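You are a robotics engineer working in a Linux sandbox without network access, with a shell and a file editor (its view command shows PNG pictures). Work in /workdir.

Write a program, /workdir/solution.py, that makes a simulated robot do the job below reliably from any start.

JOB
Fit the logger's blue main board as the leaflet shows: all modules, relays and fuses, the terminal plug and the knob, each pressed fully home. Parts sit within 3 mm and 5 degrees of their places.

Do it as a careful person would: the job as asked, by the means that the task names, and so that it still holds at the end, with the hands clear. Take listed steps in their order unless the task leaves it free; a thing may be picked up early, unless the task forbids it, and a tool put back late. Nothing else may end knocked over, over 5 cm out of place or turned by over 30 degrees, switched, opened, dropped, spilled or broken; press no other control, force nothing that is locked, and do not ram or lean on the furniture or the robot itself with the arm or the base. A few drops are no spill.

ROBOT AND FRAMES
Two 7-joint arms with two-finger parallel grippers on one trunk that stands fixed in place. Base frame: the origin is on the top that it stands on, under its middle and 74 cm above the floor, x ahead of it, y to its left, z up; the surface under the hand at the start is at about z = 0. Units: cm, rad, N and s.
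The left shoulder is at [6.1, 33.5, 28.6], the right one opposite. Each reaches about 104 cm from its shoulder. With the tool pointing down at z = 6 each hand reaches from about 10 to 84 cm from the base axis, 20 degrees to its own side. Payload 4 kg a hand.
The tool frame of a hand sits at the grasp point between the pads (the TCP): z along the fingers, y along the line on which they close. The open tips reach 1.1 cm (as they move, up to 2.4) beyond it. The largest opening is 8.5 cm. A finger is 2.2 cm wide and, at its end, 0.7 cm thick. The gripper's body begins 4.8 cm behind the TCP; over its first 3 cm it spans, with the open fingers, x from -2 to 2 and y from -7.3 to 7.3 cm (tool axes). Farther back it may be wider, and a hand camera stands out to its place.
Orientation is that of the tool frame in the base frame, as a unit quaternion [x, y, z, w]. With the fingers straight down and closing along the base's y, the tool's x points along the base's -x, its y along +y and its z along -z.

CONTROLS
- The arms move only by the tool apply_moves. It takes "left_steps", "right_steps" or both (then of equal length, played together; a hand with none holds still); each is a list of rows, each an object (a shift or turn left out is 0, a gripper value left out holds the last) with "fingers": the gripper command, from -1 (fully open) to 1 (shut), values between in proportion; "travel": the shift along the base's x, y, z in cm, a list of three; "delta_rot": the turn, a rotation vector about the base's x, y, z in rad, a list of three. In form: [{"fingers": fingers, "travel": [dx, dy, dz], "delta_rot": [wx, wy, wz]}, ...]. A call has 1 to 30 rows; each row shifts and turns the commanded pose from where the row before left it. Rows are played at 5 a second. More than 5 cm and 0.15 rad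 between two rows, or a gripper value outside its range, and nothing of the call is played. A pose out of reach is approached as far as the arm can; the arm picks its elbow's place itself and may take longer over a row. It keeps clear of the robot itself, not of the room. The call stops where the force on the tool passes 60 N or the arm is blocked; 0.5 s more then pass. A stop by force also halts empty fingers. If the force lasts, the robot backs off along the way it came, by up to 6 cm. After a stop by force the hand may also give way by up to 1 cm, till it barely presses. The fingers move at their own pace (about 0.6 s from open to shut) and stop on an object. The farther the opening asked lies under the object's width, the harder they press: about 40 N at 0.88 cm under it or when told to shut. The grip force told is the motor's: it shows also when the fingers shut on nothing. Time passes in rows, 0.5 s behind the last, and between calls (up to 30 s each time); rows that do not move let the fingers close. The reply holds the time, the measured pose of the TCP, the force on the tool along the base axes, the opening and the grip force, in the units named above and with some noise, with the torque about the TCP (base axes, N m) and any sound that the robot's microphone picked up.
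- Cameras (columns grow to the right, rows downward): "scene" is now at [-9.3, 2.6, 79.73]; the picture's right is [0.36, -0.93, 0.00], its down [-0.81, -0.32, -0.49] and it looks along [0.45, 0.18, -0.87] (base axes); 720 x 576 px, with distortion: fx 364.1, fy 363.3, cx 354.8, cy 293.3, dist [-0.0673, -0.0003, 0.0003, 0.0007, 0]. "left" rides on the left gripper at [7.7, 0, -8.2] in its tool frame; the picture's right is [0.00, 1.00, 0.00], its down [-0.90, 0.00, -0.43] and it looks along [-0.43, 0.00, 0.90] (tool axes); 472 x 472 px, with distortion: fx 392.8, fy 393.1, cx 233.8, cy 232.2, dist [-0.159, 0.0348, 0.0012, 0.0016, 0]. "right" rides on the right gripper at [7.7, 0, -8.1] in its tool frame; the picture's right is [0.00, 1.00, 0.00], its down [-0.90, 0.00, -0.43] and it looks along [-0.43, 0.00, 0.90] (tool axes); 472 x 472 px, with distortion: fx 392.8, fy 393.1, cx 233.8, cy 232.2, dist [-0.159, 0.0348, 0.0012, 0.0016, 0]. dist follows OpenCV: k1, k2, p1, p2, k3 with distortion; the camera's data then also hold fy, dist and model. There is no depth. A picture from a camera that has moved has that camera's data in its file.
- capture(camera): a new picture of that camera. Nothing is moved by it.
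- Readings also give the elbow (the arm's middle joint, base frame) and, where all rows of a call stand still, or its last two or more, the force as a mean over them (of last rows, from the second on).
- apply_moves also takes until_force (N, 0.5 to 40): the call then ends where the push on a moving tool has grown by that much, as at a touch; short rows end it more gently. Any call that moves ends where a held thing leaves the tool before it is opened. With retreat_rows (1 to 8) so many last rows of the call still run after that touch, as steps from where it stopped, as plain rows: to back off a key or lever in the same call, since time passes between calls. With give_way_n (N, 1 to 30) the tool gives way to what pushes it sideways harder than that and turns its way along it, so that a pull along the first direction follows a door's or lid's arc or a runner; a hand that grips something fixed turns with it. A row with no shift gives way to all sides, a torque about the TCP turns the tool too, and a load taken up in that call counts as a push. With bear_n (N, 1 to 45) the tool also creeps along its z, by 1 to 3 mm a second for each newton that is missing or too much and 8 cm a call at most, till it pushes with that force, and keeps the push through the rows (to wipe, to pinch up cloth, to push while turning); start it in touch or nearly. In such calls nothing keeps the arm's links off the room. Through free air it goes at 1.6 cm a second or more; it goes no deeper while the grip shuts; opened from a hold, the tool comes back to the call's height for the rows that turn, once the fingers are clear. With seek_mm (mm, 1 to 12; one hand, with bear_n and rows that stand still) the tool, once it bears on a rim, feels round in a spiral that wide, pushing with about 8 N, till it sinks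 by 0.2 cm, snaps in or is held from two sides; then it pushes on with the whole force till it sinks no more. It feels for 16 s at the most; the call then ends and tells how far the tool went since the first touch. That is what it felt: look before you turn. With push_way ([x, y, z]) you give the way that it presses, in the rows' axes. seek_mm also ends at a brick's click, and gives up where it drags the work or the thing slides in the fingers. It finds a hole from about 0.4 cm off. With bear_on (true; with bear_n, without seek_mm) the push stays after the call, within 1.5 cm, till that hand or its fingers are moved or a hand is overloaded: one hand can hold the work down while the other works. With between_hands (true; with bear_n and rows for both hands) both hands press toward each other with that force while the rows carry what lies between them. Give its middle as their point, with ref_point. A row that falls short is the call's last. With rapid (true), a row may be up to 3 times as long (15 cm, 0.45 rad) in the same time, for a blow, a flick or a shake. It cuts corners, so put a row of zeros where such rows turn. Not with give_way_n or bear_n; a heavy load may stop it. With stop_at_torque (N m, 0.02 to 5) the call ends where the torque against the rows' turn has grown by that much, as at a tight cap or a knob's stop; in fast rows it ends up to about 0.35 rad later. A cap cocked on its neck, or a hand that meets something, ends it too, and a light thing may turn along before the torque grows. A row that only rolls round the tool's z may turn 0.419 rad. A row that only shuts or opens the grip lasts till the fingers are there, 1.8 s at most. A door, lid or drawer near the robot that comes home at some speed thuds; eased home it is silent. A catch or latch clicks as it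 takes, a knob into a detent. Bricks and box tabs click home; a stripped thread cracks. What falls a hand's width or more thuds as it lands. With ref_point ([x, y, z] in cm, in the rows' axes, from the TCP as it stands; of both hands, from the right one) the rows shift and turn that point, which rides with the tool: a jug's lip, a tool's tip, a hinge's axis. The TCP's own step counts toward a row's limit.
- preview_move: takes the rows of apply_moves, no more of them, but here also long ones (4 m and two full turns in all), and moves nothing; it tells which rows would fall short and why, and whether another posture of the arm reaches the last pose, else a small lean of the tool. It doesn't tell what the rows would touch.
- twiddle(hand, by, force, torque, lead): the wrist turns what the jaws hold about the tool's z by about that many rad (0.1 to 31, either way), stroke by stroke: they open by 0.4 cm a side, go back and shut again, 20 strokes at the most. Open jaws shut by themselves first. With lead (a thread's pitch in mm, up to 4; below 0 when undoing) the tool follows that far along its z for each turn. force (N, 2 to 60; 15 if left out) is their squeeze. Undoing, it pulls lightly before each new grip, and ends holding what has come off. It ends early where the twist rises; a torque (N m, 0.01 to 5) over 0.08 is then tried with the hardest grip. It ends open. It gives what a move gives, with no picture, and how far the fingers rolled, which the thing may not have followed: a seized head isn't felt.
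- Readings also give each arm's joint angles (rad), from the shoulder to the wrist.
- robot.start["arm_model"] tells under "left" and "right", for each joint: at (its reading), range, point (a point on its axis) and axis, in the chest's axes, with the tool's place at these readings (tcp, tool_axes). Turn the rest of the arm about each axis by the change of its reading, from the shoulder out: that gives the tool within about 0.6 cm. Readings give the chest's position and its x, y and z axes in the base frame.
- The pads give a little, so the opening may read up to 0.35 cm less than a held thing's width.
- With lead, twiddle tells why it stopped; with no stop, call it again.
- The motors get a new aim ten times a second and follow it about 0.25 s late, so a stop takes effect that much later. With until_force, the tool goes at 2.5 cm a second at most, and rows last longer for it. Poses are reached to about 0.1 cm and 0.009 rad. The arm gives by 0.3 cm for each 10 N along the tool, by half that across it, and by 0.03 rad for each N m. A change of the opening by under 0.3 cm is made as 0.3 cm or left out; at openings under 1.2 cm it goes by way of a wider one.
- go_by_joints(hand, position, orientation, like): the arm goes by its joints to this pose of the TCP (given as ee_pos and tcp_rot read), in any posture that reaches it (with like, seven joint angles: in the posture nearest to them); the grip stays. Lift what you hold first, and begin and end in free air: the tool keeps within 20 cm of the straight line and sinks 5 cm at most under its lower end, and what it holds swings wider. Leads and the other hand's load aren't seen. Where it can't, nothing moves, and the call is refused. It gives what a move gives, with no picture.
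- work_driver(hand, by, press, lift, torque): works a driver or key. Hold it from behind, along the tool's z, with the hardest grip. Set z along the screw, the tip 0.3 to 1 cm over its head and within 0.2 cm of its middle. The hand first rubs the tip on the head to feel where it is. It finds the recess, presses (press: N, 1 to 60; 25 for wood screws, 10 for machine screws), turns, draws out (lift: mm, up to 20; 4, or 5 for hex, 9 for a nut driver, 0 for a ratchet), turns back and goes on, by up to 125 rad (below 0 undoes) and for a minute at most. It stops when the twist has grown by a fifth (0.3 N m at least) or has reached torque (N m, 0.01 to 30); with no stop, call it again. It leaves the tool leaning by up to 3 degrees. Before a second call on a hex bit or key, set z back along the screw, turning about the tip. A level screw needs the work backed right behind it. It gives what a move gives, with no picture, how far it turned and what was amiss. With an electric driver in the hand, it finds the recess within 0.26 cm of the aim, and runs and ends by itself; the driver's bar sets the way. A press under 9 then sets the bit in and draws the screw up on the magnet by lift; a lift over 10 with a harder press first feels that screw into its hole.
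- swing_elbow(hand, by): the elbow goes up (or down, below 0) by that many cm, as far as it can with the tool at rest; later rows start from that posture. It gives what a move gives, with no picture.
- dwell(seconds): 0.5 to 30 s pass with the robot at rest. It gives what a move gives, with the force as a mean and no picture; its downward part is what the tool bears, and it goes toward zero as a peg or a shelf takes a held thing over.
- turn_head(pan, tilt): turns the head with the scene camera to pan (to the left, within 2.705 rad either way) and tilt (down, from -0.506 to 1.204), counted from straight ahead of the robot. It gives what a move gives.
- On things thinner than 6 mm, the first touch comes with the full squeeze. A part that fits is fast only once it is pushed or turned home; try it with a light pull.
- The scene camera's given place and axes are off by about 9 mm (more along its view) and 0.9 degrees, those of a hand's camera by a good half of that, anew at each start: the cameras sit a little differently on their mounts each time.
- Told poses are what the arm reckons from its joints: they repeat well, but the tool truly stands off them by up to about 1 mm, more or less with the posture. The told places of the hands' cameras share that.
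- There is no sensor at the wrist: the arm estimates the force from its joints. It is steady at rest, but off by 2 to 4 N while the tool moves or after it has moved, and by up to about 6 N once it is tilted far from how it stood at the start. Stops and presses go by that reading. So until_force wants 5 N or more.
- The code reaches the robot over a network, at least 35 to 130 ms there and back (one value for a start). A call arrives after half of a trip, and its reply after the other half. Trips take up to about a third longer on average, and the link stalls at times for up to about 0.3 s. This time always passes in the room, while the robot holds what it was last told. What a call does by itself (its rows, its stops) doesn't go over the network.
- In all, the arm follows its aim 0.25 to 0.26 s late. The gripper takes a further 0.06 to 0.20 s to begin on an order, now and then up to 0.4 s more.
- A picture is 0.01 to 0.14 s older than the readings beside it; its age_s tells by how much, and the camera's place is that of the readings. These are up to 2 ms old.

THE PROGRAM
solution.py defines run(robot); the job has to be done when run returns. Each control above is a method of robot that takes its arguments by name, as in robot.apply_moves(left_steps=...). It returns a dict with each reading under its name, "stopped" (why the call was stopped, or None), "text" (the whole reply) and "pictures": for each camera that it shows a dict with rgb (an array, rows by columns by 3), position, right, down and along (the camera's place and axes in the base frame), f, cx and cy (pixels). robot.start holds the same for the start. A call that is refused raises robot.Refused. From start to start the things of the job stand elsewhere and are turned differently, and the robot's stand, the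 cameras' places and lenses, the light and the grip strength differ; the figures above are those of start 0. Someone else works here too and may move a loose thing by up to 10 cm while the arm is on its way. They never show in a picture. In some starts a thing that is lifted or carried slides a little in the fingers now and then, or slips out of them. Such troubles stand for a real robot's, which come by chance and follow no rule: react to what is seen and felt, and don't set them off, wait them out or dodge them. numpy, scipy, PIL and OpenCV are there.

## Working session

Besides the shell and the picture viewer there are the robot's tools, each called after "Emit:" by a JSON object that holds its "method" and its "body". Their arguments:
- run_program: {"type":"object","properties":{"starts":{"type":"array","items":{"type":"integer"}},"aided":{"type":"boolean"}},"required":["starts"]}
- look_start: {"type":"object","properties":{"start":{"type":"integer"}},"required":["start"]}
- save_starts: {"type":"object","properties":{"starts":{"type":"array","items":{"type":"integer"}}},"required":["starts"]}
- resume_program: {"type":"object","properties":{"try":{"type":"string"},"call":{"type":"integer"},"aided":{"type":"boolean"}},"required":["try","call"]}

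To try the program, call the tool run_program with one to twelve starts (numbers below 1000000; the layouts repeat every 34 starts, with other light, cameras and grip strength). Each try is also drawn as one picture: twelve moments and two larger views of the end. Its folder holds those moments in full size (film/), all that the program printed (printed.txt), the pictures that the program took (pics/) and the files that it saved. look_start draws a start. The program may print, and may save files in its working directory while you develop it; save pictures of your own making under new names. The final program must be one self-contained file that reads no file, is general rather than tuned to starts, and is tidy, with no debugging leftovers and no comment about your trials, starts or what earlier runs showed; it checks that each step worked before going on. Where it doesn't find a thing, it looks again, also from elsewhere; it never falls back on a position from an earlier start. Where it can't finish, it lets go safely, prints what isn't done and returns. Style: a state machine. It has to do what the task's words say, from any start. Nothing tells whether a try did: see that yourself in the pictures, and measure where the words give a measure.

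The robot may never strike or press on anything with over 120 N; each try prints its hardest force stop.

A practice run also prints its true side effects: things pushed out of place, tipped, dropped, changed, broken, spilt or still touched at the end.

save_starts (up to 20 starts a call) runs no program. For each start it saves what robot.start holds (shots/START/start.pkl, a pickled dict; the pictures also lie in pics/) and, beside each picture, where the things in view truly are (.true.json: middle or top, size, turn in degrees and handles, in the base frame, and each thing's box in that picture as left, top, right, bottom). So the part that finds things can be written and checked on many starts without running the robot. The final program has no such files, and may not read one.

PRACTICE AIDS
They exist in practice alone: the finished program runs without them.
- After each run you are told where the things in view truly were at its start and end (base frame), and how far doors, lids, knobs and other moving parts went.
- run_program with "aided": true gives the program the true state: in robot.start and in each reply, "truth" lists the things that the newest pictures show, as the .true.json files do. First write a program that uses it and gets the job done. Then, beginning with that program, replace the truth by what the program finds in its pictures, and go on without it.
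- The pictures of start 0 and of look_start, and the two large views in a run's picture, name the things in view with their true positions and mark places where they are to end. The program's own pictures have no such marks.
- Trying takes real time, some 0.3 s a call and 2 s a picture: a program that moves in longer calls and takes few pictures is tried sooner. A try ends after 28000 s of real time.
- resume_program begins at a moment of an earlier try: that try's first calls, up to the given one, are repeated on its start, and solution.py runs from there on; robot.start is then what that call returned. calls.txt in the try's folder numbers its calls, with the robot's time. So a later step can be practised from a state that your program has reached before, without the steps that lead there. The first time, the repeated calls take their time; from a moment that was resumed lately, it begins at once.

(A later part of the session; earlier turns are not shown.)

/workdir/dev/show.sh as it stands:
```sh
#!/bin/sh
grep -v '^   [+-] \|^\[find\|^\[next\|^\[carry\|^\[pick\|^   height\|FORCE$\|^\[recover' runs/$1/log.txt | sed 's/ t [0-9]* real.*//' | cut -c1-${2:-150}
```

```bash
cd /workdir && cat src/50_world.py src/55_plan.py
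```

```text
# ---------------------------------------------------------------------------- what is where

TABLE_TOP = Boxes.of([(-200, 200, -200, 200, -20, 0)])
SURE, LIKELY, POSSIBLE = 0.58, 0.4, 0.22    # scores of sightings
NEAR_BOARD = looseness(np.eye(4), (0.3, 0.3, 0.1), (0.004, 0.004, 0.02))
STILL_THERE = looseness(np.eye(4), (0.2, 0.2, 0.07), (0.001, 0.001, 0.1))
STILL_PROPPED = looseness(np.eye(4), (0.15, 0.15, 0.15), (0.01, 0.01, 0.03))


@dataclass(eq=False)
class Station:
    """A pose in which a part rests: on the "table", "propped" up, or at a socket of the "board"."""
    place: np.ndarray
    where: str = "table"
    cost: float = 0.0
    socket: np.ndarray = None


@dataclass(eq=False)
class Thing:
    """A thing at a place; lead is how sure it is that it doesn't lie the other way round."""
    kind: Kind
    place: np.ndarray
    where: str = "table"
    checked: bool = False
    lead: float = 0.0

    @property
    def middle(self):
        return carry(self.place, self.kind.model.middle)

    @property
    def solid(self):
        return self.kind.model.solid.moved(self.place)

    @property
    def bite(self):
        """How much deeper the tips go round a flat thing, so as not to ride over it; their squeeze lifts it as much."""
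        return 0.12 if self.middle[2] < 0.4 else 0.0

    def overlaps(self, other, depth):
        return self.solid.clearance(np.eye(4)[None], other.solid)[0] < -depth


def resting(kind, place):
    """The nearest pose in which a thing rests on the table, if it is near enough to be that; else None."""
    up, middle = place[2, :3], carry(place, kind.model.middle)
    side = kind.nearest_side(up)
    if kind.rolls:
        place = place @ flat_pose(0, 0, heading(up) - heading(side))
        up = place[2, :3]
    laid = kind.model.laid(lifting(place[:3, :3] @ side) @ place[:3, :3], *middle[:2])
    slant, lift = np.arccos(min(side @ up, 1)), middle[2] - carry(laid, kind.model.middle)[2]
    return laid if slant < 0.04 + 0.16 / kind.model.radius and lift < 0.45 else None


class World:
    """The room, the board with the steps that are fitted, the loose things, and where looking may pay."""

    def __init__(self):
        self.table = self.leaflet = self.board = self.overview = None
        self.walls, self.felt, self.loose, self.fitted = Boxes(), Boxes(), [], set()
        self.leaflet_margin, self.changes = 3.5, []
        self.interest = np.zeros(CELLS.shape[:2], np.float32)

    def seat(self, step):
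        return self.board @ SEATS[step]

    def assembly(self):
        """The board and what is fitted on it."""
        board = [] if self.board is None else [Thing(BOARD_KIND, self.board)]
        return board + [Thing(KINDS[STEPS[step][0]], self.seat(step)) for step in sorted(self.fitted)]

    def things(self, without=None):
        return self.assembly() + [thing for thing in self.loose if thing is not without]

    def of_kind(self, kind):
        return [thing for thing in self.loose if thing.kind is kind]

    def wanted(self):
        """The kinds that should lie about, each as many times as it should."""
        return [KINDS["stand"], *(KINDS[name] for step, (name, _, _) in enumerate(STEPS) if step not in self.fitted)]

    def missing(self):
        return [kind for kind in dict.fromkeys(self.wanted()) if len(self.of_kind(kind)) < self.wanted().count(kind)]

    def leaflet_box(self, margin):
        return Boxes() if self.leaflet is None else LEAFLET.moved(self.leaflet).grown(margin)

    def obstacles(self, without=None):
        return Boxes.join([TABLE_TOP, MAST, BEHIND_MAST, self.walls, self.felt, self.leaflet_box(self.leaflet_margin),
                           *(thing.solid for thing in self.things(without))])

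    def note_obstacle(self, point):
        self.felt = Boxes.join([self.felt, Boxes.of([(-0.5, 0.5, -0.5, 0.5, 0, 0.5)]).moved(flat_pose(*point[:2], 0))])

    def goals(self, step):
        return [Station(self.seat(step) @ twin, "board", 0, SEATS[step] @ twin) for twin in KINDS[STEPS[step][0]].twins]

    def seen(self, picture, leaflet=True):
        """The pixels that show the table top or things on it."""
        hidden = np.zeros(picture.size[::-1], np.uint8)
        paint_boxes(hidden, picture, Boxes.join([picture.blind, self.leaflet_box(0.8) if leaflet else Boxes()]), 1)
        paint_balls(hidden, picture, picture.limbs, 1)
        return (hidden == 0) & self.table.mask(picture, 1.0)

    def masked(self, picture, without=None):
        """The picture without what the known things hide."""
        return picture.behind(*(thing.solid for thing in self.things(without)))

    def evidence(self, picture, without=None):
        return Evidence(picture, self.seen(picture), self.things(without))

    def place_leaflet(self, picture, lead=12):
        seen = self.seen(picture.behind(BOARD.hull.grown(0.7).moved(self.board)), leaflet=False)
        self.leaflet = find_leaflet(picture, seen, self.table, self.board, self.leaflet, lead)

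    def place_board(self, picture):
        """Looks for the board all over a picture; returns the sighting if it is there."""
        evidence = Evidence(picture, self.seen(picture, leaflet=False))
        found = [search([evidence], BOARD_KIND, point, ON_TABLE) for point in evidence.seeds(BOARD_KIND, DECK, 2)]
        best = max(found, key=lambda sighting: sighting.merit, default=None)
        if best is None or best.gain < 300:
            return None
        self.board = best.place
        return best

    def note_spots(self, pictures):
        """Makes what the head camera can't explain worth a look, and in a lesser way what it can't see."""
        views = [self.evidence(picture) for picture in pictures]
        strange = np.max([lookup(view.picture, cv2.erode(view.strange, np.ones((2, 2), np.uint8)), CELLS + 0.7 * EZ)
                          for view in views], axis=0)
        hidden = ~np.any([lookup(view.picture, view.seen, CELLS) for view in views], axis=0)
        near = np.linalg.norm(CELLS - self.board[:3, 3], axis=2) < 52
        free = Boxes.join([MAST, self.leaflet_box(0.5)]).distance(CELLS).min(1).reshape(hidden.shape) > 0
        self.interest = ((strange.clip(0, 1) * (0.1 + near) + 0.02 * hidden * near + 0.001 + 0.002 * near)
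                         * free * (self.table.inset(CELLS) > 3)).astype(np.float32)

    def note_changes(self, picture):
        """Compares a head picture with the last one: what has turned up unexplained is worth a look."""
        before, fitted = self.overview or (picture, self.fitted)
        self.overview = picture, set(self.fitted)
        known = np.zeros(picture.size[::-1], np.uint8)
        newly = [Thing(KINDS[STEPS[step][0]], self.seat(step)) for step in self.fitted - fitted]
        paint_boxes(known, picture, Boxes.join(thing.solid.grown(0.6) for thing in self.loose + newly), 1)
        earlier = before.turned_like(picture)
        change = (np.abs(picture.smooth - earlier) / (np.minimum(picture.smooth, earlier) + 40)).max(2)
        fresh = ((cv2.blur(change, (3, 3)) > 0.25) & ~mat_mask(picture) & (known == 0)
                 & self.seen(picture) & self.seen(before))
        count, _, stats, middles = cv2.connectedComponentsWithStats(widened(fresh, 1).astype(np.uint8))
        for index in np.argsort(stats[1:count, cv2.CC_STAT_AREA]) + 1:
            if 30 < stats[index, cv2.CC_STAT_AREA] < 1500:
                point = picture.on_plane(middles[index], SOCKET_TOP)[0]
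                self.changes.insert(0, point if self.on_board(point) else picture.on_plane(middles[index], 0.8)[0])
                self.hint(self.changes[0], 3, 2.0)

    def hint(self, point, reach, worth=0.1):
        self.interest += worth * (np.linalg.norm((CELLS - point)[..., :2], axis=2) < reach)

    def best_spot(self, least):
        """The point of the table most worth a look, unless none is worth the least."""
        worth = cv2.GaussianBlur(self.interest, (0, 0), 6) * 226
        return CELLS[np.unravel_index(worth.argmax(), worth.shape)] if worth.max() > least else None

    def tick_off(self, point, picture=None):
        self.interest[np.linalg.norm(CELLS - point, axis=2) < 9] *= 0.3
        if picture is not None:
            inner = cv2.erode(self.seen(picture).astype(np.uint8), np.ones((41, 41), np.uint8), borderValue=0)
            self.interest[(lookup(picture, inner, CELLS) > 0) & (np.linalg.norm(CELLS - picture.eye, axis=2) < 45)] = 0

    def forget(self, thing):
        if thing in self.loose:
            self.loose.remove(thing)

    def plain(self, picture, point):
        """Whether a picture looks down on a point from near enough to judge what lies there."""
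        way = picture.eye - point
        return np.linalg.norm(way) < 48 and unit(way)[2] > 0.55 and picture.shows(point, 8)[0]

    def recheck(self, view, busy):
        """Forgets the loose things that are gone from a view and corrects the others; returns the doubted ones."""
        doubted = []
        for thing in [thing for thing in self.loose if thing is not busy and self.plain(view.picture, thing.middle)]:
            if view.judge(thing.kind, thing.place).in_view > 0.95:
                sighting = examine([view], thing.kind, thing.place, ON_TABLE)
                if sighting.quality < 0 and sighting.fit.support < 0.45:
                    self.forget(thing)
                    self.hint(thing.middle, 11)
                elif sighting.score > SURE and not thing.checked:
                    thing.place = sighting.place
                elif sighting.score < LIKELY and not thing.checked:
                    doubted.append(thing)
        return doubted

    def observe(self, picture, busy=None):
        """Checks the loose things in a picture, but for a busy one, and adds new ones, which may oust doubted ones."""
        seen, board = self.seen(picture), BOARD.hull.moved(self.board)
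        doubted = self.recheck(Evidence(picture, seen, self.assembly()), busy)
        evidence = Evidence(picture, seen, [thing for thing in self.things() if thing not in doubted])
        found = [search([evidence], kind, point, ON_TABLE) for kind in dict.fromkeys(self.wanted())
                 for point in evidence.seeds(kind, 0.8, 3) if self.plain(picture, point) and board.distance(point) > 0]
        missing, unsure = self.missing(), []
        for sighting in sorted(found, key=lambda sighting: -sighting.merit * (1 + 0.3 * (sighting.kind in missing))):
            thing = Thing(sighting.kind, sighting.place)
            rivals = [other for other in self.things() + unsure if thing.overlaps(other, 0.25)]
            if sighting.score > SURE and all(rival in doubted for rival in rivals):
                self.loose = [other for other in self.loose if other not in rivals] + [thing]
            elif sighting.score > LIKELY and not rivals:
                unsure.append(thing)

    def on_board(self, point):
        return BOARD.hull.moved(self.board).distance(point)[0, 0] < 1.5

    def suspects(self, picture, kind, anywhere):
        """Points in a picture where a kind of part may lie although it doesn't show as lying flat on the table."""
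        self.changes = [point for point in self.changes if not any(
            np.linalg.norm(point - thing.middle) < thing.kind.model.radius for thing in self.loose)]
        coloured = [point for point in self.evidence(picture).seeds(kind, 1.2, 3, 1.0)
                    if anywhere or not (self.on_board(point) or self.leaflet_box(2.0).distance(point).min() < 0)]
        return [point for point in self.changes + coloured if self.plain(picture, point)]

    def confirm(self, part, picture):
        """Whether a part is still in its place; the place is then made to suit this picture."""
        view = self.evidence(picture, part)
        sighting = examine([view], part.kind, part.place, STILL_THERE if part.where == "table" else STILL_PROPPED)
        quality = view.judge(part.kind, sighting.place).quality
        if sighting.fit.support < 0.5 and (quality < 0 or sighting.fit.support + quality < 0.45):
            return False
        part.place = sighting.place
        return True

    def settle(self, part, step, pictures):
        """Tells what a measured part rests on."""
        part.checked, part.where, laid = True, "propped", resting(part.kind, part.place)
        part.place = raised(part.place, max(-part.solid.bottom(), 0))
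        if laid is not None:
            flat = Thing(part.kind, fit_pose(pictures, part.kind.model, laid, ON_TABLE, (4, 3, 2, 2)).place)
            if not any(flat.overlaps(other, 0.2) for other in self.things(part)):
                part.place, part.where = flat.place, "table"
        for station in self.goals(step):
            off = difference(part.place, station.place, station.place[:3, 3])
            if np.hypot(*off[:2]) < 0.3 and off[2] < part.kind.lead - 0.25 and np.linalg.norm(off[3:]) < 0.27:
                part.where = station.where

    def sight_board(self, picture):
        """The board's pose as a close picture shows it, or None; a board that has shifted is followed."""
        picture = picture.behind(*(thing.solid.grown(0.1) for thing in self.loose))
        model = assembled(frozenset(self.fitted))
        fit = fit_pose([picture], model, self.board, NEAR_BOARD, (7, 4, 3, 2))
        if fit.support < 0.5:
            fit = max((fit_pose([picture], model, self.board @ flat_pose(x, y, 0), NEAR_BOARD, (10, 7, 4, 3, 2))
                       for x in (-0.6, 0, 0.6) for y in (-0.6, 0, 0.6)), key=lambda fit: fit.support)
        if fit.support < 0.42 or fit.count < 50:
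            return None
        if np.abs(carry(fit.place, BOARD.low) - carry(self.board, BOARD.low))[:2].max() > 0.25:
            self.board = flattened(fit.place)
        return fit.place

    def register(self, picture):
        """Makes a close picture's camera suit the board's place; tells whether the board shows there."""
        shown = self.sight_board(picture)
        if shown is not None:
            picture.pose = self.board @ inverse(shown) @ picture.pose
        return shown is not None

    def height_over_seat(self, step, picture, part=None):
        """How far above its home a slanting picture shows a step's part in its socket, or None if it isn't there."""
        kind, seat = KINDS[STEPS[step][0]], self.seat(step)
        others = [thing for thing in self.things(part) if not np.allclose(thing.place, seat)]
        view = Evidence(picture.behind(BOARD.solid.moved(self.board).grown(-0.1), *(t.solid for t in others[1:])),
                        self.seen(picture), others)
        prior = looseness(seat, (0.02, 0.02, 0.5), (0.03, 0.03, 0.02))
        found = [examine([view], kind, raised(seat, share * kind.lead), prior, backdrop=None) for share in (0, 0.5, 1)]
        best = max(found, key=lambda sighting: sighting.fit.support)
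        there = best.fit.support > 0.5 and best.fit.count > 25 and best.gain > -0.8 * kind.model.radius ** 2
        return (best.place - seat)[2, 3] if there else None
< truncated lines 277-286 >
...rossing(eyes, unit(points - eyes)), ANYWHERE)
            sighting = max(sighting, other, key=lambda sighting: sighting.merit)
        if kind.double is None:
            return sighting, np.inf
        double = examine(views, kind, sighting.place @ kind.double, ANYWHERE)
        lead = lead_over_double(views, kind, sighting.place, double.place)
        for sign, found in ((1, sighting), (-1, double)):
            lead += sign * part.lead * (np.linalg.norm(difference(found.place, part.place)[3:]) < 0.6)
        return (sighting, lead) if lead > 0 else (double, -lead)
# ---------------------------------------------------------------------------- planning grips and transfers

GAPE = 1.0          # how much wider than a part the fingers open
STANDOFF = 5.5      # the hand comes and goes straight from this far above a part
STEEPEST = 1.15     # the farthest that the tool leans from straight down
HANDLING = 2.0      # the cost of setting a part down on the way
EASY = 3.0          # a move that costs less isn't worth improving
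SLACK = 0.2         # by so much a measured place may eat into the room that was planned round the hand
CAMERA_LINE = unit(np.array([-7.7, 0, 9.5]))
FINGERS_DOWN = turn(EY * np.pi)
RELEASES = [turn(EX * roll) @ turn(EY * lean) @ FINGERS_DOWN
            for roll in (0, -0.3, 0.3, -0.6, 0.6) for lean in np.linspace(-1.35, 1.35, 19)]


@dataclass
class Move:
    """One arm takes a part to a station; grip is the tool's pose in the part's frame."""
    hand: str
    grip: np.ndarray
    width: float
    postures: tuple
    end: Station
    cost: float
    key: tuple = None
    rough: bool = False


def approaches(clasps, count):
    """So many ways to come at each clasp: for each way its clasp, and the tool pose with the tips at its middle."""
    held, tools = [], []
    for clasp_, angle, side in itertools.product(clasps, np.arange(count) * 2 * np.pi / count, (1, -1)):
        along = level(angle)
        rotation = np.array([np.cross(side * EZ, along), side * EZ, along]).T
        held.append(clasp_)
        tools.append(clasp_.frame @ pose(rotation, -along * tip_reach(clasp_.width)))
    return held, np.array(tools)


class Planner:
    """Chooses arm, grip and stations for one part; spaces hold everything but that part."""

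    def __init__(self, kind, spaces, postures, table, banned=(), rough=()):
        self.kind, self.spaces, self.now, self.table, self.banned = kind, spaces, postures, table, banned
        self.boxes = next(iter(spaces.values())).boxes
        self.clasps, self.tools = approaches([*kind.clasps, *rough], 36 if rough else 72)
        self.awkward, self.reach = lru_cache(None)(self._awkward), lru_cache(None)(self._reach)

    def _awkward(self, station):
        """The cost of each approach at a station (inf where the hand can't be there)."""
        tools = station.place @ self.tools
        lean, roll = np.arccos(np.clip(-tools[:, 2, 2], -1, 1)), np.abs(tools[:, 2, 1])
        cost = 0.9 * lean ** 2 + 0.4 * lean + 3 * roll + 0.5 * np.array([clasp_.dislike for clasp_ in self.clasps])
        if station.where == "board":
            cost += 0.8 * lean + 0.5 * np.abs(np.arccos(np.clip(-tools[:, 2, :3] @ CAMERA_LINE, -1, 1)) - 0.7)
        cost[(lean > STEEPEST) | (roll > 0.65)] = np.inf
        open_ = np.nonzero(np.isfinite(cost))[0]
        if len(open_):
            gaps = self.boxes.near(station.place[:3, 3], 25).clearance(tools[open_], body_boxes(3.0), 1.5)
            cost[open_] += np.where(gaps > -0.4, 0.25 * (1.5 - gaps), np.inf)
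        return cost

    def _reach(self, station, index, hand):
        """Postures above a station from which an arm can make an approach, with their strain."""
        tool, space = station.place @ self.tools[index], self.spaces[hand]
        if space.hand_gap(tool, body_boxes(3.0))[0] < -0.4:
            return np.empty((0, 7)), np.empty(0)
        return space.postures([raised(tool, STANDOFF), tool], hand_boxes(3.0, 0.3))

    def pads(self, index, stations):
        """Slides the pads over a clasp as far as the surroundings allow: the best grip and its cost."""
        clasp_, tool, margin = self.clasps[index], self.tools[index], self.kind.margin
        middle = clasp_.frame[:3, 3]
        around = Boxes.join([self.kind.model.solid.grown(-0.04)]
                            + [self.boxes.moved(inverse(station.place)).near(middle, 7) for station in stations])
        fingers = finger_boxes(clasp_.width + 2 * margin, clasp_.width + GAPE).grown(margin)
        steps = np.linspace(-0.96, 0.96, 25)
        face = carry(clasp_.frame, np.array(list(itertools.product(steps, steps, [0]))) * clasp_.half)
        across, along = ((face - middle) @ tool[:3, :3])[:, [0, 2]].T
        shifts = np.linspace(-1.2, 1.2, 17)

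        def grips(depths):
            out = np.tile(tool, (len(shifts), 1, 1))
            out[:, :3, 3] += np.outer(shifts, tool[:3, 0]) + np.outer(depths, tool[:3, 2])
            return out

        clear, blocked = np.full(len(shifts), along.min()), np.full(len(shifts), min(along.max(), 2.6 + along.min()))
        for _ in range(7):
            depths = (clear + blocked) / 2
            free = around.clearance(grips(depths), fingers, 0.01) > 0
            clear, blocked = np.where(free, depths, clear), np.where(free, blocked, depths)
        covered = (np.abs(across - shifts[:, None]) < 1.1) & (along < clear[:, None])
        area = covered.mean(1) * 4 * clasp_.half[0] * clasp_.half[1]
        centres = covered @ face / np.maximum(covered.sum(1), 1)[:, None]
        off_axis = np.abs((centres * (1, 1, 0)) @ np.cross(EZ, tool[:3, 1]))
        patches = covered.reshape(-1, len(steps), len(steps))
        overlap = np.min([patches.any(2 - axis).mean(1) * 2 * clasp_.half[axis] for axis in (0, 1)], 0)
        cost = 0.6 / np.sqrt(area + 1e-6) + 0.6 * off_axis + 0.1 * np.abs(shifts) + 25 * np.maximum(0.28 - overlap, 0)
        best = cost.argmin()
        return (grips(clear)[best], cost[best]) if area[best] > 0.06 else (None, np.inf)

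    def passage(self, hand, station, grip, width, slack=0.0):
        """The standoff from which the open hand has a straight way to a grip: above it, else aslant; or None."""
        tool, shape = station.place @ grip, hand_boxes(width, 0.3 - slack, 0.02 - slack, width + GAPE)
        own, jaws = self.kind.model.solid.moved(station.place), hand_boxes(width + GAPE, -0.05 - slack)
        sideways = unit(np.cross(tool[:3, 1], EZ))
        slants = [np.cross(sideways, tool[:3, 1]) + sideways * slope for slope in (0, 0.4, -0.4, 0.9, -0.9, 1.6, -1.6)]
        heights = (0, 0.3, 0.7, 1.2, 2, 3.5, STANDOFF)
        for way in [EZ] if station.where == "board" else [EZ, *slants]:
            tools = np.array([pose(place=way / way[2] * height) @ tool for height in heights])
            if own.clearance(tools[1:], jaws).min() > 0 and self.spaces[hand].hand_gap(tools, shape).min() > 0:
                return tools[-1]
        return None

    def transfer(self, start, end, limit=np.inf):
        """The cheapest move between two stations that costs less than the limit, or None."""
        best, costs = None, self.awkward(start) + self.awkward(end) + end.cost
        for index in np.argsort(costs)[:90]:
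            if costs[index] + 1.2 >= limit or (best and costs[index] > costs.min() + 1.5 + 0.2 * best.cost):
                break
            grip, width = None, self.clasps[index].width
            for hand in self.spaces:
                if (hand, index) in self.banned or not all(len(self.reach(s, index, hand)[0]) for s in (start, end)):
                    continue
                (first, first_strain), (last, last_strain) = (self.reach(s, index, hand) for s in (start, end))
                first_cost = first_strain + 0.4 * effort(first, self.now[hand])
                pairs = first_cost[:, None] + effort(first[:, None], last) + last_strain
                if costs[index] + pairs.min() + 0.2 >= limit:
                    continue
                if grip is None:
                    grip, grip_cost = self.pads(index, (start, end))
                if grip is None:
                    break
                cost = costs[index] + pairs.min() + grip_cost
                if cost < limit and all(self.passage(hand, s, grip, width) is not None for s in (start, end)):
                    a, b = np.unravel_index(pairs.argmin(), pairs.shape)
                    best, limit = Move(hand, grip, width, (first[a], last[b]), end, cost, (hand, index)), cost
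        return best

    def cheapest(self, start, ends, limit=np.inf):
        best = None
        for end in ends:
            if not best or best.cost > EASY:
                best = self.transfer(start, end, best.cost if best else limit) or best
        return best

    def free_spots(self, start, goal, count):
        """Roomy points of the table, not far off the way between two points, with their costs."""
        spots = CELLS[::2, ::2][self.table.inset(CELLS[::2, ::2]) > 12]
        room = self.boxes[1:].distance(spots + 0.3 * EZ).min(1) - self.kind.model.radius
        tall = next(iter(self.spaces.values())).large.distance(spots + 5 * EZ).min(1)
        bases = np.array([np.linalg.norm((spots - space.chain.shoulder)[:, :2], axis=1)
                          for space in self.spaces.values()])
        cost = (0.012 * (np.linalg.norm(spots - start, axis=1) + np.linalg.norm(spots - goal, axis=1))
                + 0.15 * np.maximum(7 - room, 0) + 0.04 * np.maximum(18 - tall, 0)
                + 0.015 * np.maximum(np.abs(bases - 48) - 12, 0).sum(0) + 0.05 * np.maximum(22 - bases.min(0), 0)
                + 0.05 * np.maximum(22 - np.linalg.norm(spots, axis=1), 0))
        cost[(room < 3) | (bases.min(0) < 13) | (np.linalg.norm(spots, axis=1) < 14)] = np.inf
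        cost -= cost.min()
        for _ in range(count):
            best = cost.argmin()
            if np.isfinite(cost[best]):
                yield spots[best], cost[best]
                cost = np.where(np.linalg.norm(spots - spots[best], axis=1) < 11, np.inf, cost)

    def detour(self, start, goals, limit):
        """The first of two moves by way of the table, where the part is set upright, or else as it lies now."""
        best, sides = None, [up for up in self.kind.sides if up[2] > 0.99]
        sides += [up for up in [self.kind.nearest_side(start.place[2, :3])] if abs(up[2]) < 0.4]
        spots = list(self.free_spots(start.place[:3, 3], goals[0].place[:3, 3], 6 if limit == np.inf else 2))
        for up, (spot, cost) in itertools.product(sides, spots):
            places = [self.kind.model.laid(turn(EZ * yaw) @ lifting(up), *spot[:2]) for yaw in EIGHTHS]
            stations = [Station(place, "table", cost + 1 - up[2]) for place in places]
            firsts = [self.transfer(start, station, limit - HANDLING - 2) for station in stations]
            for first in sorted(filter(None, firsts), key=lambda move: move.cost)[:4]:
                second = self.cheapest(first.end, goals, limit - HANDLING - first.cost)
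                if second:
                    best, limit = first, first.cost + HANDLING + second.cost
            if best:
                break
        return best

    def plan(self, start, goals):
        """The next move toward one of the goals: straight there, or by way of the table; else None."""
        best = self.cheapest(start, goals)
        if best and best.cost < 2 * HANDLING + 3:
            return best
        return self.detour(start, goals, best.cost if best else np.inf) or best

    def releases(self, grip, width):
        """Ways to let a held part go on the table, the best first: cost, the part's rotation, its height to fall."""
        model, shape = self.kind.model, hand_boxes(width, 0.4, 0.03, width + GAPE)
        rotations = np.array([*map(lifting, self.kind.all_sides), *(tool @ grip[:3, :3].T for tool in RELEASES)])
        places = np.array([pose(rotation) for rotation in rotations])
        tools, ups = places @ grip, rotations[:, 2]
        falls = np.maximum(model.solid.bottoms(places) - shape.bottoms(tools), 0)
        landings = self.kind.landing(unit(ups[:, None] + 0.1 * CORNERS[[0, 3, 5, 6]]).reshape(-1, 3)).reshape(-1, 4, 3)
        tilts, topples = np.arccos(landings[..., 2].clip(-1, 1)), np.linalg.norm(landings - ups[:, None], axis=2)
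        costs = (4 * tilts + 2 * topples).mean(1) + falls + 0.5 * falls ** 2
        costs += 1 + tools[:, 2, 2] + np.abs(tools[:, 2, 1])
        costs[tools[:, 2, 2] > -0.2] = np.inf
        return [(costs[k], rotations[k], falls[k]) for k in np.argsort(costs)[:12]]

    def set_aside(self, hand, place, grip, width, firsts=None):
        """A move that takes a gripped part to the open table and leaves it as near to upright as it can; or None."""
        firsts = np.array([self.now[hand]]) if firsts is None else firsts
        spots = list(self.free_spots(place[:3, 3], place[:3, 3], 5))
        for (_, rotation, fall), (spot, _) in itertools.product(self.releases(grip, width), spots):
            moves = []
            for yaw in EIGHTHS:
                station = Station(self.kind.model.laid(turn(EZ * yaw) @ rotation, *spot[:2], fall))
                tool = station.place @ grip
                lasts, strain = self.spaces[hand].postures([raised(tool, STANDOFF), tool], hand_boxes(3.0, 0.3))
                if len(lasts) and self.passage(hand, station, grip, width, SLACK / 2) is not None:
                    pairs = 1.7 * effort(firsts[:, None], lasts) + strain
                    a, b = np.unravel_index(pairs.argmin(), pairs.shape)
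                    moves.append(Move(hand, grip, width, (firsts[a], lasts[b]), station, pairs.min()))
            if moves:
                return min(moves, key=lambda move: move.cost + RANDOM.random())
        return None

    def tumble(self, start):
        """A move that takes the part by any grip and sets it aside; chance keeps it from being the same each time.

        For a part that isn't on the table yet, a sure grip counts for more than how it will land.
        """
        costs, options = self.awkward(start), []
        for index in np.nonzero(np.isfinite(costs))[0]:
            grip, cost = self.pads(index, (start,))
            if grip is not None:
                release = self.releases(grip, self.clasps[index].width)[0][0] * (1 if start.where == "table" else 0.25)
                options.append((0.5 * costs[index] + cost + release + RANDOM.random(), index, grip))
        for (_, index, grip), hand in itertools.product(sorted(options), RANDOM.permutation(HANDS).tolist()):
            clasp_, (firsts, strain) = self.clasps[index], self.reach(start, index, hand)
            if len(firsts) and self.passage(hand, start, grip, clasp_.width) is not None:
                move = self.set_aside(hand, start.place, grip, clasp_.width, firsts[strain < strain.min() + 0.7])
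                if move:
                    return replace(move, rough=clasp_.rough)
        return None
```

```bash
cd /workdir && export OMP_NUM_THREADS=1; cat dev/res.sh dev/use_dev.sh; cat dev/t_sides.py | head -50; (timeout 400 python3 dev/strays.py 41 2>&1 | tail -20)
```

```text
#!/bin/sh
# res.sh RUNFOLDER CALL STATE ["python edit lines"]
rm -rf /workdir/frozen; cp -r /workdir/src /workdir/frozen
cat > /workdir/solution.py <<X
import sys,os;sys.path.insert(0,'/workdir/dev');os.environ['SRC']='/workdir/frozen'
from devrun import *
import devrun
def edit(job):
    for k,v in World().__dict__.items(): job.world.__dict__.setdefault(k,v)
    $4
def run(robot):
    devrun.T0=time.time();resume(robot,'/workdir/runs/$1',$2,'$3',edit)
X
# use_dev.sh ["DROP dict"] [seed]
rm -rf /workdir/frozen; cp -r /workdir/src /workdir/frozen
printf 'import sys,os\nos.environ["SRC"]="/workdir/frozen"\nos.environ["DROP"]="%s"\nos.environ["SEED"]="%s"\nsys.path.insert(0,"/workdir/dev")\nfrom devrun import run\n' "${1:-None}" "${2:-0}" > /workdir/solution.py
from t_plan import *
for step,(name,x,y) in enumerate(STEPS):
    if step in(5,7): continue
    k=KINDS[name]
    for up in k.sides:
        w,C,P=setup(int(sys.argv[1]))
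        for i in range(step+1):
            w.loose.remove([t for t in w.loose if t.kind is KINDS[STEPS[i][0]]][0])
            if i<step: w.fitted.add(i)
        th=Thing(k,k.model.laid(turn(EZ*1.)@lifting(up),22,-12));w.loose.append(th)
        print(name[:4],up.round(1).tolist(),solve(w,C,P,th,step),end=' | ',flush=True)
41_42 n 954 min inset 18.3 (#290) <5: 0.000 max z 12  >20: 0.00 over board 0.33 leaflet<3 0.000
41_48 n 1229 min inset 17.2 (#333) <5: 0.000 max z 16  >20: 0.00 over board 0.30 leaflet<3 0.000
41_49 n 795 min inset 15.1 (#604) <5: 0.000 max z 17  >20: 0.00 over board 0.33 leaflet<3 0.006
41_50 n 760 min inset 5.7 (#242) <5: 0.000 max z 12  >20: 0.00 over board 0.28 leaflet<3 0.000
41_62 n 781 min inset 16.5 (#471) <5: 0.000 max z 12  >20: 0.00 over board 0.51 leaflet<3 0.000
41_65 n 910 min inset 14.7 (#234) <5: 0.000 max z 12  >20: 0.00 over board 0.28 leaflet<3 0.000
41_68 n 932 min inset 13.4 (#312) <5: 0.000 max z 17  >20: 0.00 over board 0.38 leaflet<3 0.000
41_81 n 952 min inset 20.4 (#251) <5: 0.000 max z 12  >20: 0.00 over board 0.29 leaflet<3 0.000
```

```bash
cd /workdir && for s in 81 65 50; do echo == $s; grep -n "Setback" runs/041_start$s/printed.txt; done; sh dev/show.sh 041_start81 160 | head -5
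```

```text
== 81
== 65
== 50
[survey] step None #0 pic 0
   board ('(23.00 5.53 0.00 y-156.3 t0.0)', 'g864.6 q0.81 s0.66 n1189 sc0.74', ' TRUE d[0.4  0.33 0.05] y-156 t0')
   leaflet (56.00 8.50 0.00 y-96.9 t0.0)
   board ('(23.05 5.57 0.00 y-156.4 t0.0)', 'g867.0 q0.82 s0.65 n1183 sc0.74', ' TRUE d[0.45 0.37 0.05] y-156 t0')
   leaflet (56.50 8.50 0.00 y-95.5 t0.0)
```

```bash
cd /workdir && cat dev/around.sh; for s in 81 65 50; do echo == $s; grep -n -i "setback" runs/041_start$s/log.txt | cut -c1-170; done
```

```text
#!/bin/sh
# around.sh RUN "pattern" before after
sh dev/show.sh $1 ${5:-135} | grep -v '^\[overlook\|^   leaflet' | grep -B${3:-6} -A${4:-0} "SETBACK in $2"
== 81
257:  !! SETBACK in pick step 6 #445: the fingers did not close on the part as planned
258:Setback (red fuse): the fingers did not close on the part as planned.
297:  !! SETBACK in line_up step 6 #509: there is no room for the fingers
298:Setback (red fuse): there is no room for the fingers.
== 65
274:  !! SETBACK in inspect step 6 #427: it can't be made out
275:Setback (red fuse): it can't be made out.
342:  !! SETBACK in pick step 7 #523: the fingers did not close on the part as planned
343:Setback (blue fuse): the fingers did not close on the part as planned.
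== 50
130:  !! SETBACK in inspect step 2 #209: it can't be made out
131:Setback (driver): it can't be made out.
139:  !! SETBACK in inspect step 2 #218: it is no longer where it was
140:Setback (driver): it is no longer where it was.
158:  !! SETBACK in carry step 2 #243: it has slipped out of the fingers
159:Setback (driver): it has slipped out of the fingers.
261:  !! SETBACK in pick step 4 #382: it has slipped out of the fingers
262:Setback (relay): it has slipped out of the fingers.
443:  !! SETBACK in carry step 8 #644: it has slipped out of the fingers
444:Setback (plug): it has slipped out of the fingers.
```

```bash
cd /workdir && sed -n 235,325p runs/041_start81/log.txt | cut -c1-190
```

```text
   watched [ 0.05  0.01 -0.05 -0.07 -0.09 -0.19] sup 0.78 n 286 pic 401 TRUE d[-0.1  -0.1  -0.08] y-156/-156 t0/0
     #402 rel [ 0.   -0.01  1.05 -0.08 -0.17 -0.19] F [-0.5, -2.6, -0.3] w 2.82 7N
[insert] step 5 #402 pic 401 t 860 real 672 (robot 418)
     #403 apply_moves STOP stopped in row 20 (left hand): FORCE
     #403 heard snap
     #403 rel [ 0.04  0.03  0.04 -0.26 -0.17 -0.26] F [1.1, -2.0, 1.2] w 2.82 20N
[verify] step 5 #405 pic 401 t 867 real 677 (robot 423)
   sight_board [-0.08 -0.05  0.   -0.18 -0.28 -0.12] sup 0.64 n 566
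   height 5 -0.01 0.01 g27.4 q0.52 s0.72 n209 sc0.62 | -0.01 g27.5 q0.53 s0.74 n215 sc0.63 | 0.47 g18.8 q0.27 s0.36 n105 sc0.31 pic 422
[next_step] step 5 #422 pic 422 t 897 real 690 (robot 435)
[overlook] step 6 #422 pic 422 t 897 real 690 (robot 435)
[find] step 6 #425 pic 425 t 903 real 694 (robot 438)
[inspect] step 6 #425 pic 425 t 903 real 694 (robot 438)
   measure red fuse (30.29 18.84 0.05 y170.5 t87.4) g16.3 q0.94 s0.84 n271 sc0.89 lead inf TRUE d[-0.15 -0.02 -0.11] y171 t88 pic 434
   settle table (30.30 18.93 0.18 y170.2 t88.4)  TRUE d[-0.14  0.06  0.01] y171 t88
[plan] step 6 #434 pic 434 t 926 real 705 (robot 447)
   plan left w1.80 58h>30l board (28.06 13.56 2.10 y-155.7 t0.0) cost 7.3
[approach] step 6 #435 pic 435 t 926 real 720 (robot 448)
   confirm True (30.31 18.81 0.18 y170.4 t88.4)  TRUE d[-0.14 -0.06  0.  ] y171 t88 pic 439
[pick] step 6 #442 pic 439 t 948 real 728 (robot 455)
     #443 shut w 2.08 F [0.0, -0.8, 3.5]
   gripped [-0.01 -0.14 -0.01  0.24  0.   -0.12] sup 0.17 n 22 marks 49 pic 444 TRUE d[ 0.   -0.36  0.02] y-173/170 t91/88
  !! SETBACK in pick step 6 #445: the fingers did not close on the part as planned
Setback (red fuse): the fingers did not close on the part as planned.
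[recover] step 6 #445 pic 444 t 950 real 729 (robot 456)
[overlook] step 6 #446 pic 444 t 952 real 730 (robot 457)
[find] step 6 #450 pic 450 t 963 real 735 (robot 462)
[inspect] step 6 #450 pic 450 t 963 real 735 (robot 462)
   measure red fuse (30.55 19.10 0.10 y-174.7 t86.7) g16.3 q0.94 s0.81 n280 sc0.88 lead inf TRUE d[-0.14 -0.05 -0.04] y-174 t88 pic 458
   settle table (30.57 19.08 0.18 y-174.0 t88.4)  TRUE d[-0.13 -0.08  0.  ] y-174 t88
[plan] step 6 #458 pic 458 t 981 real 745 (robot 469)
   plan right w1.80 3l>3l table (29.33 -9.67 0.19 y135.0 t88.4) cost 4.4
[approach] step 6 #459 pic 459 t 981 real 764 (robot 469)
   confirm True (30.52 19.16 0.17 y-174.0 t88.4)  TRUE d[-0.18  0.   -0.  ] y-174 t88 pic 467
[pick] step 6 #470 pic 467 t 1013 real 776 (robot 481)
     #471 shut w 1.89 F [1.4, -1.0, 1.6]
   gripped [ 0.04 -0.09  0.   -1.18 -0.03  0.98] sup 0.83 n 95 marks 107 pic 472 TRUE d[-0.12 -0.07 -0.09] y-173/-175 t88/88
[carry] step 6 #473 pic 472 t 1016 real 778 (robot 483)
[set_down] step 6 #474 pic 472 t 1019 real 780 (robot 485)
   held [-0.04  0.07 -0.03  0.02  0.   -0.08] sup 0.72 n 76 pic 475 TRUE d[-0.07 -0.02 -0.01] y136/134 t88/88
     #476 rel [-0.01  1.79  0.2  -0.32 -0.07 -0.12] F [0.2, -0.3, 0.9] w 1.89 8N
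     #477 rel [ 0.04  0.36  0.02 -0.32 -0.07 -0.12] F [1.4, 0.3, -0.3] w 1.89 8N
     #478 apply_moves STOP stopped in row 7 (right hand): FORCE
     #478 rel [ 0.03  0.16  0.   -0.32 -0.07 -0.12] F [1.1, -0.4, 0.0] w 1.89 5N
[inspect] step 6 #480 pic 475 t 1028 real 787 (robot 490)
   measure red fuse (29.29 -9.69 0.13 y135.6 t88.1) g15.5 q0.90 s0.75 n252 sc0.82 lead inf TRUE d[-0.15 -0.11 -0.04] y136 t88 pic 492
   settle table (29.28 -9.67 0.17 y135.3 t88.4)  TRUE d[-0.16 -0.1  -0.  ] y136 t88
[plan] step 6 #492 pic 492 t 1055 real 799 (robot 501)
   plan right w1.80 43l>45h board (28.06 13.56 2.10 y24.3 t0.0) cost 9.0
[approach] step 6 #493 pic 493 t 1055 real 809 (robot 501)
   confirm True (29.25 -9.74 0.20 y136.4 t88.4)  TRUE d[-0.19 -0.15  0.03] y136 t88 pic 497
[pick] step 6 #500 pic 497 t 1075 real 816 (robot 508)
     #501 shut w 1.82 F [-1.3, -4.2, 0.7]
   gripped [ 0.03 -0.03  0.01  0.25 -0.01 -0.43] sup 0.64 n 43 marks 60 pic 502 TRUE d[-0.21 -0.11  0.02] y136/137 t88/88
[carry] step 6 #503 pic 502 t 1077 real 818 (robot 510)
[watch] step 6 #506 pic 502 t 1087 real 824 (robot 516)
[line_up] step 6 #506 pic 502 t 1087 real 825 (robot 516)
   held [ 0.04  0.1   0.03 -0.04 -0.06  0.16] sup 0.91 n 52 pic 507 TRUE d[-0.01 -0.07 -0.19] y25/25 t1/0
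   sight_board [-0.04  0.06  0.06 -0.03 -0.19  0.08] sup 0.77 n 865
     #508 rel [ 0.02 -0.04  1.36 -0.09 -0.15  0.3 ] F [-1.7, -0.1, 0.5] w 1.82 10N
   held [ 0.02  0.03 -0.27 -0.14 -7.62  0.28] sup 0.97 n 56 pic 509 TRUE d[-0.15  0.06  0.05] y25/24 t1/8
   sight_board [-0.04  0.06  0.07 -0.01 -0.12  0.05] sup 0.68 n 560
  !! SETBACK in line_up step 6 #509: there is no room for the fingers
Setback (red fuse): there is no room for the fingers.
[recover] step 6 #509 pic 509 t 1091 real 830 (robot 519)
[carry] step 6 #511 pic 511 t 1093 real 832 (robot 521)
[set_down] step 6 #514 pic 511 t 1100 real 837 (robot 526)
   held [ 0.1   0.    0.09  0.04  8.83 -0.03] sup 1.00 n 58 pic 515 TRUE d[-0.05 -0.15  0.02] y45/45 t80/79
     #516 rel [-0.02  1.77 -0.08 -0.04 -0.35 -0.05] F [0.2, -1.3, 3.4] w 1.82 8N
     #517 rel [-0.01  0.32 -0.01  0.07 -0.23 -0.05] F [0.6, -1.2, 4.2] w 1.82 8N
     #518 apply_moves STOP stopped in row 14 (right hand): FORCE
     #518 rel [ 0.03 -0.16 -0.01 -0.03 -0.25 -0.01] F [0.3, -1.0, 3.9] w 1.82 5N
[inspect] step 6 #520 pic 515 t 1110 real 843 (robot 531)
   measure red fuse (25.24 25.79 0.13 y44.2 t86.5) g14.5 q0.93 s0.91 n276 sc0.92 lead inf TRUE d[-0.2  -0.09 -0.01] y45 t88 pic 531
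   settle table (25.23 25.79 0.18 y44.4 t88.4)  TRUE d[-0.21 -0.09  0.01] y45 t88
[plan] step 6 #531 pic 531 t 1132 real 852 (robot 540)
   plan right w1.80 48h>40l board (28.06 13.56 2.10 y24.3 t0.0) cost 8.4
[approach] step 6 #532 pic 532 t 1132 real 879 (robot 541)
   confirm True (25.23 25.80 0.17 y44.8 t88.4)  TRUE d[-0.2  -0.07 -0.01] y45 t88 pic 538
[pick] step 6 #541 pic 538 t 1158 real 889 (robot 549)
     #542 shut w 1.92 F [0.4, -1.9, 5.2]
   gripped [-0.03 -0.04 -0.04 -0.71  0.    0.72] sup 0.58 n 71 marks 105 pic 543 TRUE d[-0.21 -0.05  0.01] y40/44 t87/88
[carry] step 6 #544 pic 543 t 1160 real 891 (robot 551)
[watch] step 6 #547 pic 543 t 1168 real 896 (robot 556)
[line_up] step 6 #549 pic 543 t 1177 real 906 (robot 562)
   held [-0.07  0.01 -0.01  0.04  3.28 -0.04] sup 0.96 n 101 pic 550 TRUE d[-0.11 -0.04 -0.12] y18/24 t4/3
   sight_board [-0.03  0.02  0.04 -0.49 -0.06  0.11] sup 0.66 n 800
   sight_board [ 0.12 -0.04 -0.11 -0.13  0.1  -0.21] sup 0.67 n 891
   watched [-0.06  0.01 -0.02  0.11  0.12 -0.13] sup 0.96 n 101 pic 551 TRUE d[-0.11 -0.02 -0.12] y18/24 t4/1
     #552 rel [-0.01 -0.02  1.33  0.11  0.16  0.29] F [0.5, -0.3, -0.9] w 1.92 10N
   held [-0.01  0.02 -0.01  0.09  0.   -0.1 ] sup 0.86 n 89 pic 553 TRUE d[-0.09 -0.09 -0.13] y18/25 t3/1
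```

```bash
cd /workdir && sed -n 262,290p runs/041_start65/log.txt | cut -c1-190; echo ...; sed -n 325,350p runs/041_start65/log.txt | cut -c1-190; echo; sed -n 118,145p runs/041_start50/log.txt | cut -c1-190
```

```text
     #397 rel [ 0.05 -0.03 -0.04 -0.11  0.15  0.17] F [1.0, 2.3, 2.2] w 2.8 20N
[verify] step 5 #399 pic 395 t 836 real 698 (robot 424)
   sight_board [ 0.09  0.12 -0.05  0.   -0.37  0.19] sup 0.58 n 671
   height 5 -0.06 -0.05 g31.2 q0.81 s0.64 n182 sc0.73 | -0.06 g31.2 q0.82 s0.64 n183 sc0.73 | 0.38 g23.9 q0.61 s0.23 n66 sc0.42 pic 409
[next_step] step 5 #409 pic 409 t 870 real 730 (robot 436)
[overlook] step 6 #417 pic 417 t 882 real 737 (robot 442)
   changes [[41.5, 5.4, 2.7], [35.8, 10.3, 2.7]] pic 418
[find] step 6 #418 pic 418 t 882 real 738 (robot 443)
[inspect] step 6 #420 pic 420 t 886 real 744 (robot 445)
   sight_board [-0.03 -0.02 -0.01 -0.28 -0.17  0.04] sup 0.77 n 1059
   sight_board [ 0.02 -0.06  0.03 -0.15 -0.24  0.1 ] sup 0.68 n 1027
   measure red fuse (46.31 12.67 -4.93 y46.6 t79.4) g0.0 q-1.00 s0.29 n74 sc-0.75 lead inf TRUE d[-16.29   0.66  -4.95] y88 t88 pic 427
  !! SETBACK in inspect step 6 #427: it can't be made out
Setback (red fuse): it can't be made out.
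[recover] step 6 #427 pic 427 t 900 real 756 (robot 451)
[overlook] step 6 #428 pic 427 t 903 real 757 (robot 452)
   changes [[41.5, 5.4, 2.7], [35.8, 10.3, 2.7]] pic 432
[find] step 6 #432 pic 432 t 912 real 762 (robot 456)
   + blue fuse (75.34 19.36 0.19 y-93.5 t88.4) TRUE d[-0.01 -0.29  0.01] y-93 t88 pic 434
   + red fuse (62.14 12.63 0.19 y86.4 t88.4) TRUE d[-0.01 -0.23  0.01] y88 t88 pic 434
[inspect] step 6 #434 pic 434 t 917 real 768 (robot 458)
   measure red fuse (62.11 12.56 0.04 y87.0 t87.3) g16.6 q0.94 s0.91 n312 sc0.93 lead inf TRUE d[-0.04 -0.29 -0.11] y88 t88 pic 440
   settle table (62.01 12.53 0.17 y87.3 t88.4)  TRUE d[-0.14 -0.31  0.  ] y88 t88
[plan] step 6 #440 pic 440 t 929 real 774 (robot 463)
   plan left w1.80 2>2 table (62.00 20.05 0.19 y180.0 t88.4) cost 4.1
[approach] step 6 #441 pic 441 t 929 real 790 (robot 464)
   confirm True (62.14 12.55 0.15 y87.4 t88.4)  TRUE d[-0.01 -0.29 -0.02] y88 t88 pic 446
[pick] step 6 #449 pic 446 t 953 real 799 (robot 471)
     #450 shut w 1.88 F [0.8, 1.3, 2.3]
...
     #494 rel [ 0.01  0.02 -0.04 -0.04  0.05 -0.03] F [2.8, 0.3, 2.5] w 1.92 
[verify] step 6 #496 pic 491 t 1033 real 856 (robot 522)
   sight_board [ 0.08  0.17 -0.07 -0.02  0.15  0.15] sup 0.64 n 379
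   height 6 0.02 0.02 g4.1 q0.88 s0.70 n86 sc0.79 | 0.01 g4.1 q0.88 s0.67 n82 sc0.77 | 0.01 g4.1 q0.88 s0.66 n80 sc0.77 pic 503
[next_step] step 6 #503 pic 503 t 1047 real 864 (robot 528)
[overlook] step 7 #503 pic 503 t 1047 real 864 (robot 528)
[find] step 7 #507 pic 507 t 1057 real 870 (robot 531)
[inspect] step 7 #507 pic 507 t 1057 real 870 (robot 531)
   measure blue fuse (75.37 19.33 0.06 y-93.3 t88.8) g17.1 q0.97 s0.87 n291 sc0.92 lead inf TRUE d[ 0.03 -0.32 -0.12] y-93 t88 pic 512
   settle table (75.31 19.33 0.17 y-91.6 t88.4)  TRUE d[-0.04 -0.35 -0.01] y-93 t88
[plan] step 7 #512 pic 512 t 1068 real 878 (robot 536)
   plan left w1.80 48h>40l board (48.88 14.26 2.10 y-15.6 t0.0) cost 6.8
[approach] step 7 #513 pic 513 t 1068 real 882 (robot 537)
   confirm True (75.30 19.26 0.17 y-93.5 t88.4)  TRUE d[-0.05 -0.38 -0.01] y-93 t88 pic 517
[pick] step 7 #520 pic 517 t 1082 real 888 (robot 543)
     #521 shut w 1.92 F [1.5, -1.6, 1.8]
   gripped [ 0.    0.21  0.   -0.26 -0.    0.19] sup 0.34 n 38 marks 51 pic 522 TRUE d[ 0.24 -0.4   0.11] y-100/-94 t86/88
  !! SETBACK in pick step 7 #523: the fingers did not close on the part as planned
Setback (blue fuse): the fingers did not close on the part as planned.
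[recover] step 7 #523 pic 522 t 1084 real 890 (robot 544)
[overlook] step 7 #524 pic 522 t 1087 real 891 (robot 545)
[find] step 7 #527 pic 527 t 1094 real 895 (robot 549)
[inspect] step 7 #527 pic 527 t 1094 real 895 (robot 549)
   measure blue fuse (75.06 19.07 0.07 y-100.3 t88.9) g17.1 q0.97 s0.89 n294 sc0.93 lead inf TRUE d[ 0.02 -0.26 -0.11] y-100 t88 pic 534
   settle table (74.99 19.09 0.17 y-98.7 t88.4)  TRUE d[-0.04 -0.27 -0.01] y-100 t88
[plan] step 7 #534 pic 534 t 1107 real 902 (robot 555)

     #190 heard snap
     #190 rel [ 0.05 -0.01 -0.09  0.06 -0.05 -1.07] F [-1.7, 6.8, 26.5] w 2.99 20N
     #191 rel [ 0.06  0.   -0.08  0.17 -0.05 -0.96] F [0.6, 1.7, 8.0] w 2.99 
[verify] step 1 #193 pic 186 t 461 real 425 (robot 245)
   sight_board [ 0.11  0.03 -0.01 -0.21 -0.12  0.03] sup 0.69 n 817
   height 1 -0.05 -0.05 g23.5 q0.56 s0.82 n349 sc0.69 | -0.04 g23.3 q0.55 s0.72 n307 sc0.64 | 0.70 g1.6 q-0.31 s0.30 n132 sc-0.06 pic 197
[next_step] step 1 #197 pic 197 t 469 real 429 (robot 248)
[overlook] step 2 #197 pic 197 t 469 real 429 (robot 248)
[find] step 2 #201 pic 201 t 477 real 434 (robot 252)
[inspect] step 2 #201 pic 201 t 477 real 434 (robot 252)
   measure driver (3.17 -19.72 -0.28 y-102.5 t44.5) g0.0 q-1.00 s0.09 n66 sc-0.75 lead 6.59 TRUE d[ 3.05 -0.23 -0.73] y-159 t0 pic 209
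   + driver (0.10 -20.32 -0.00 y-159.2 t0.0) TRUE d[ 0.2   0.08 -0.06] y-159 t0 pic 209
  !! SETBACK in inspect step 2 #209: it can't be made out
Setback (driver): it can't be made out.
[recover] step 2 #209 pic 209 t 497 real 471 (robot 259)
[overlook] step 2 #210 pic 209 t 509 real 474 (robot 263)
   changes [[-4.2, -20.5, 0.8]] pic 214
[find] step 2 #214 pic 214 t 518 real 478 (robot 266)
[inspect] step 2 #214 pic 214 t 518 real 478 (robot 266)
   + driver (-3.72 -20.47 -0.00 y-163.1 t0.0) TRUE d[ 0.08 -0.07 -0.06] y-163 t0 pic 218
   - driver (0.10 -20.32 -0.00 y-159.2 t0.0) TRUE d[ 3.9   0.08 -0.06] y-163 t0 pic 218
  !! SETBACK in inspect step 2 #218: it is no longer where it was
Setback (driver): it is no longer where it was.
[recover] step 2 #218 pic 218 t 528 real 487 (robot 270)
[overlook] step 2 #218 pic 218 t 528 real 487 (robot 270)
   changes [[-4.2, -20.5, 0.8]] pic 223
[find] step 2 #223 pic 223 t 541 real 493 (robot 275)
[inspect] step 2 #223 pic 223 t 541 real 493 (robot 275)
```

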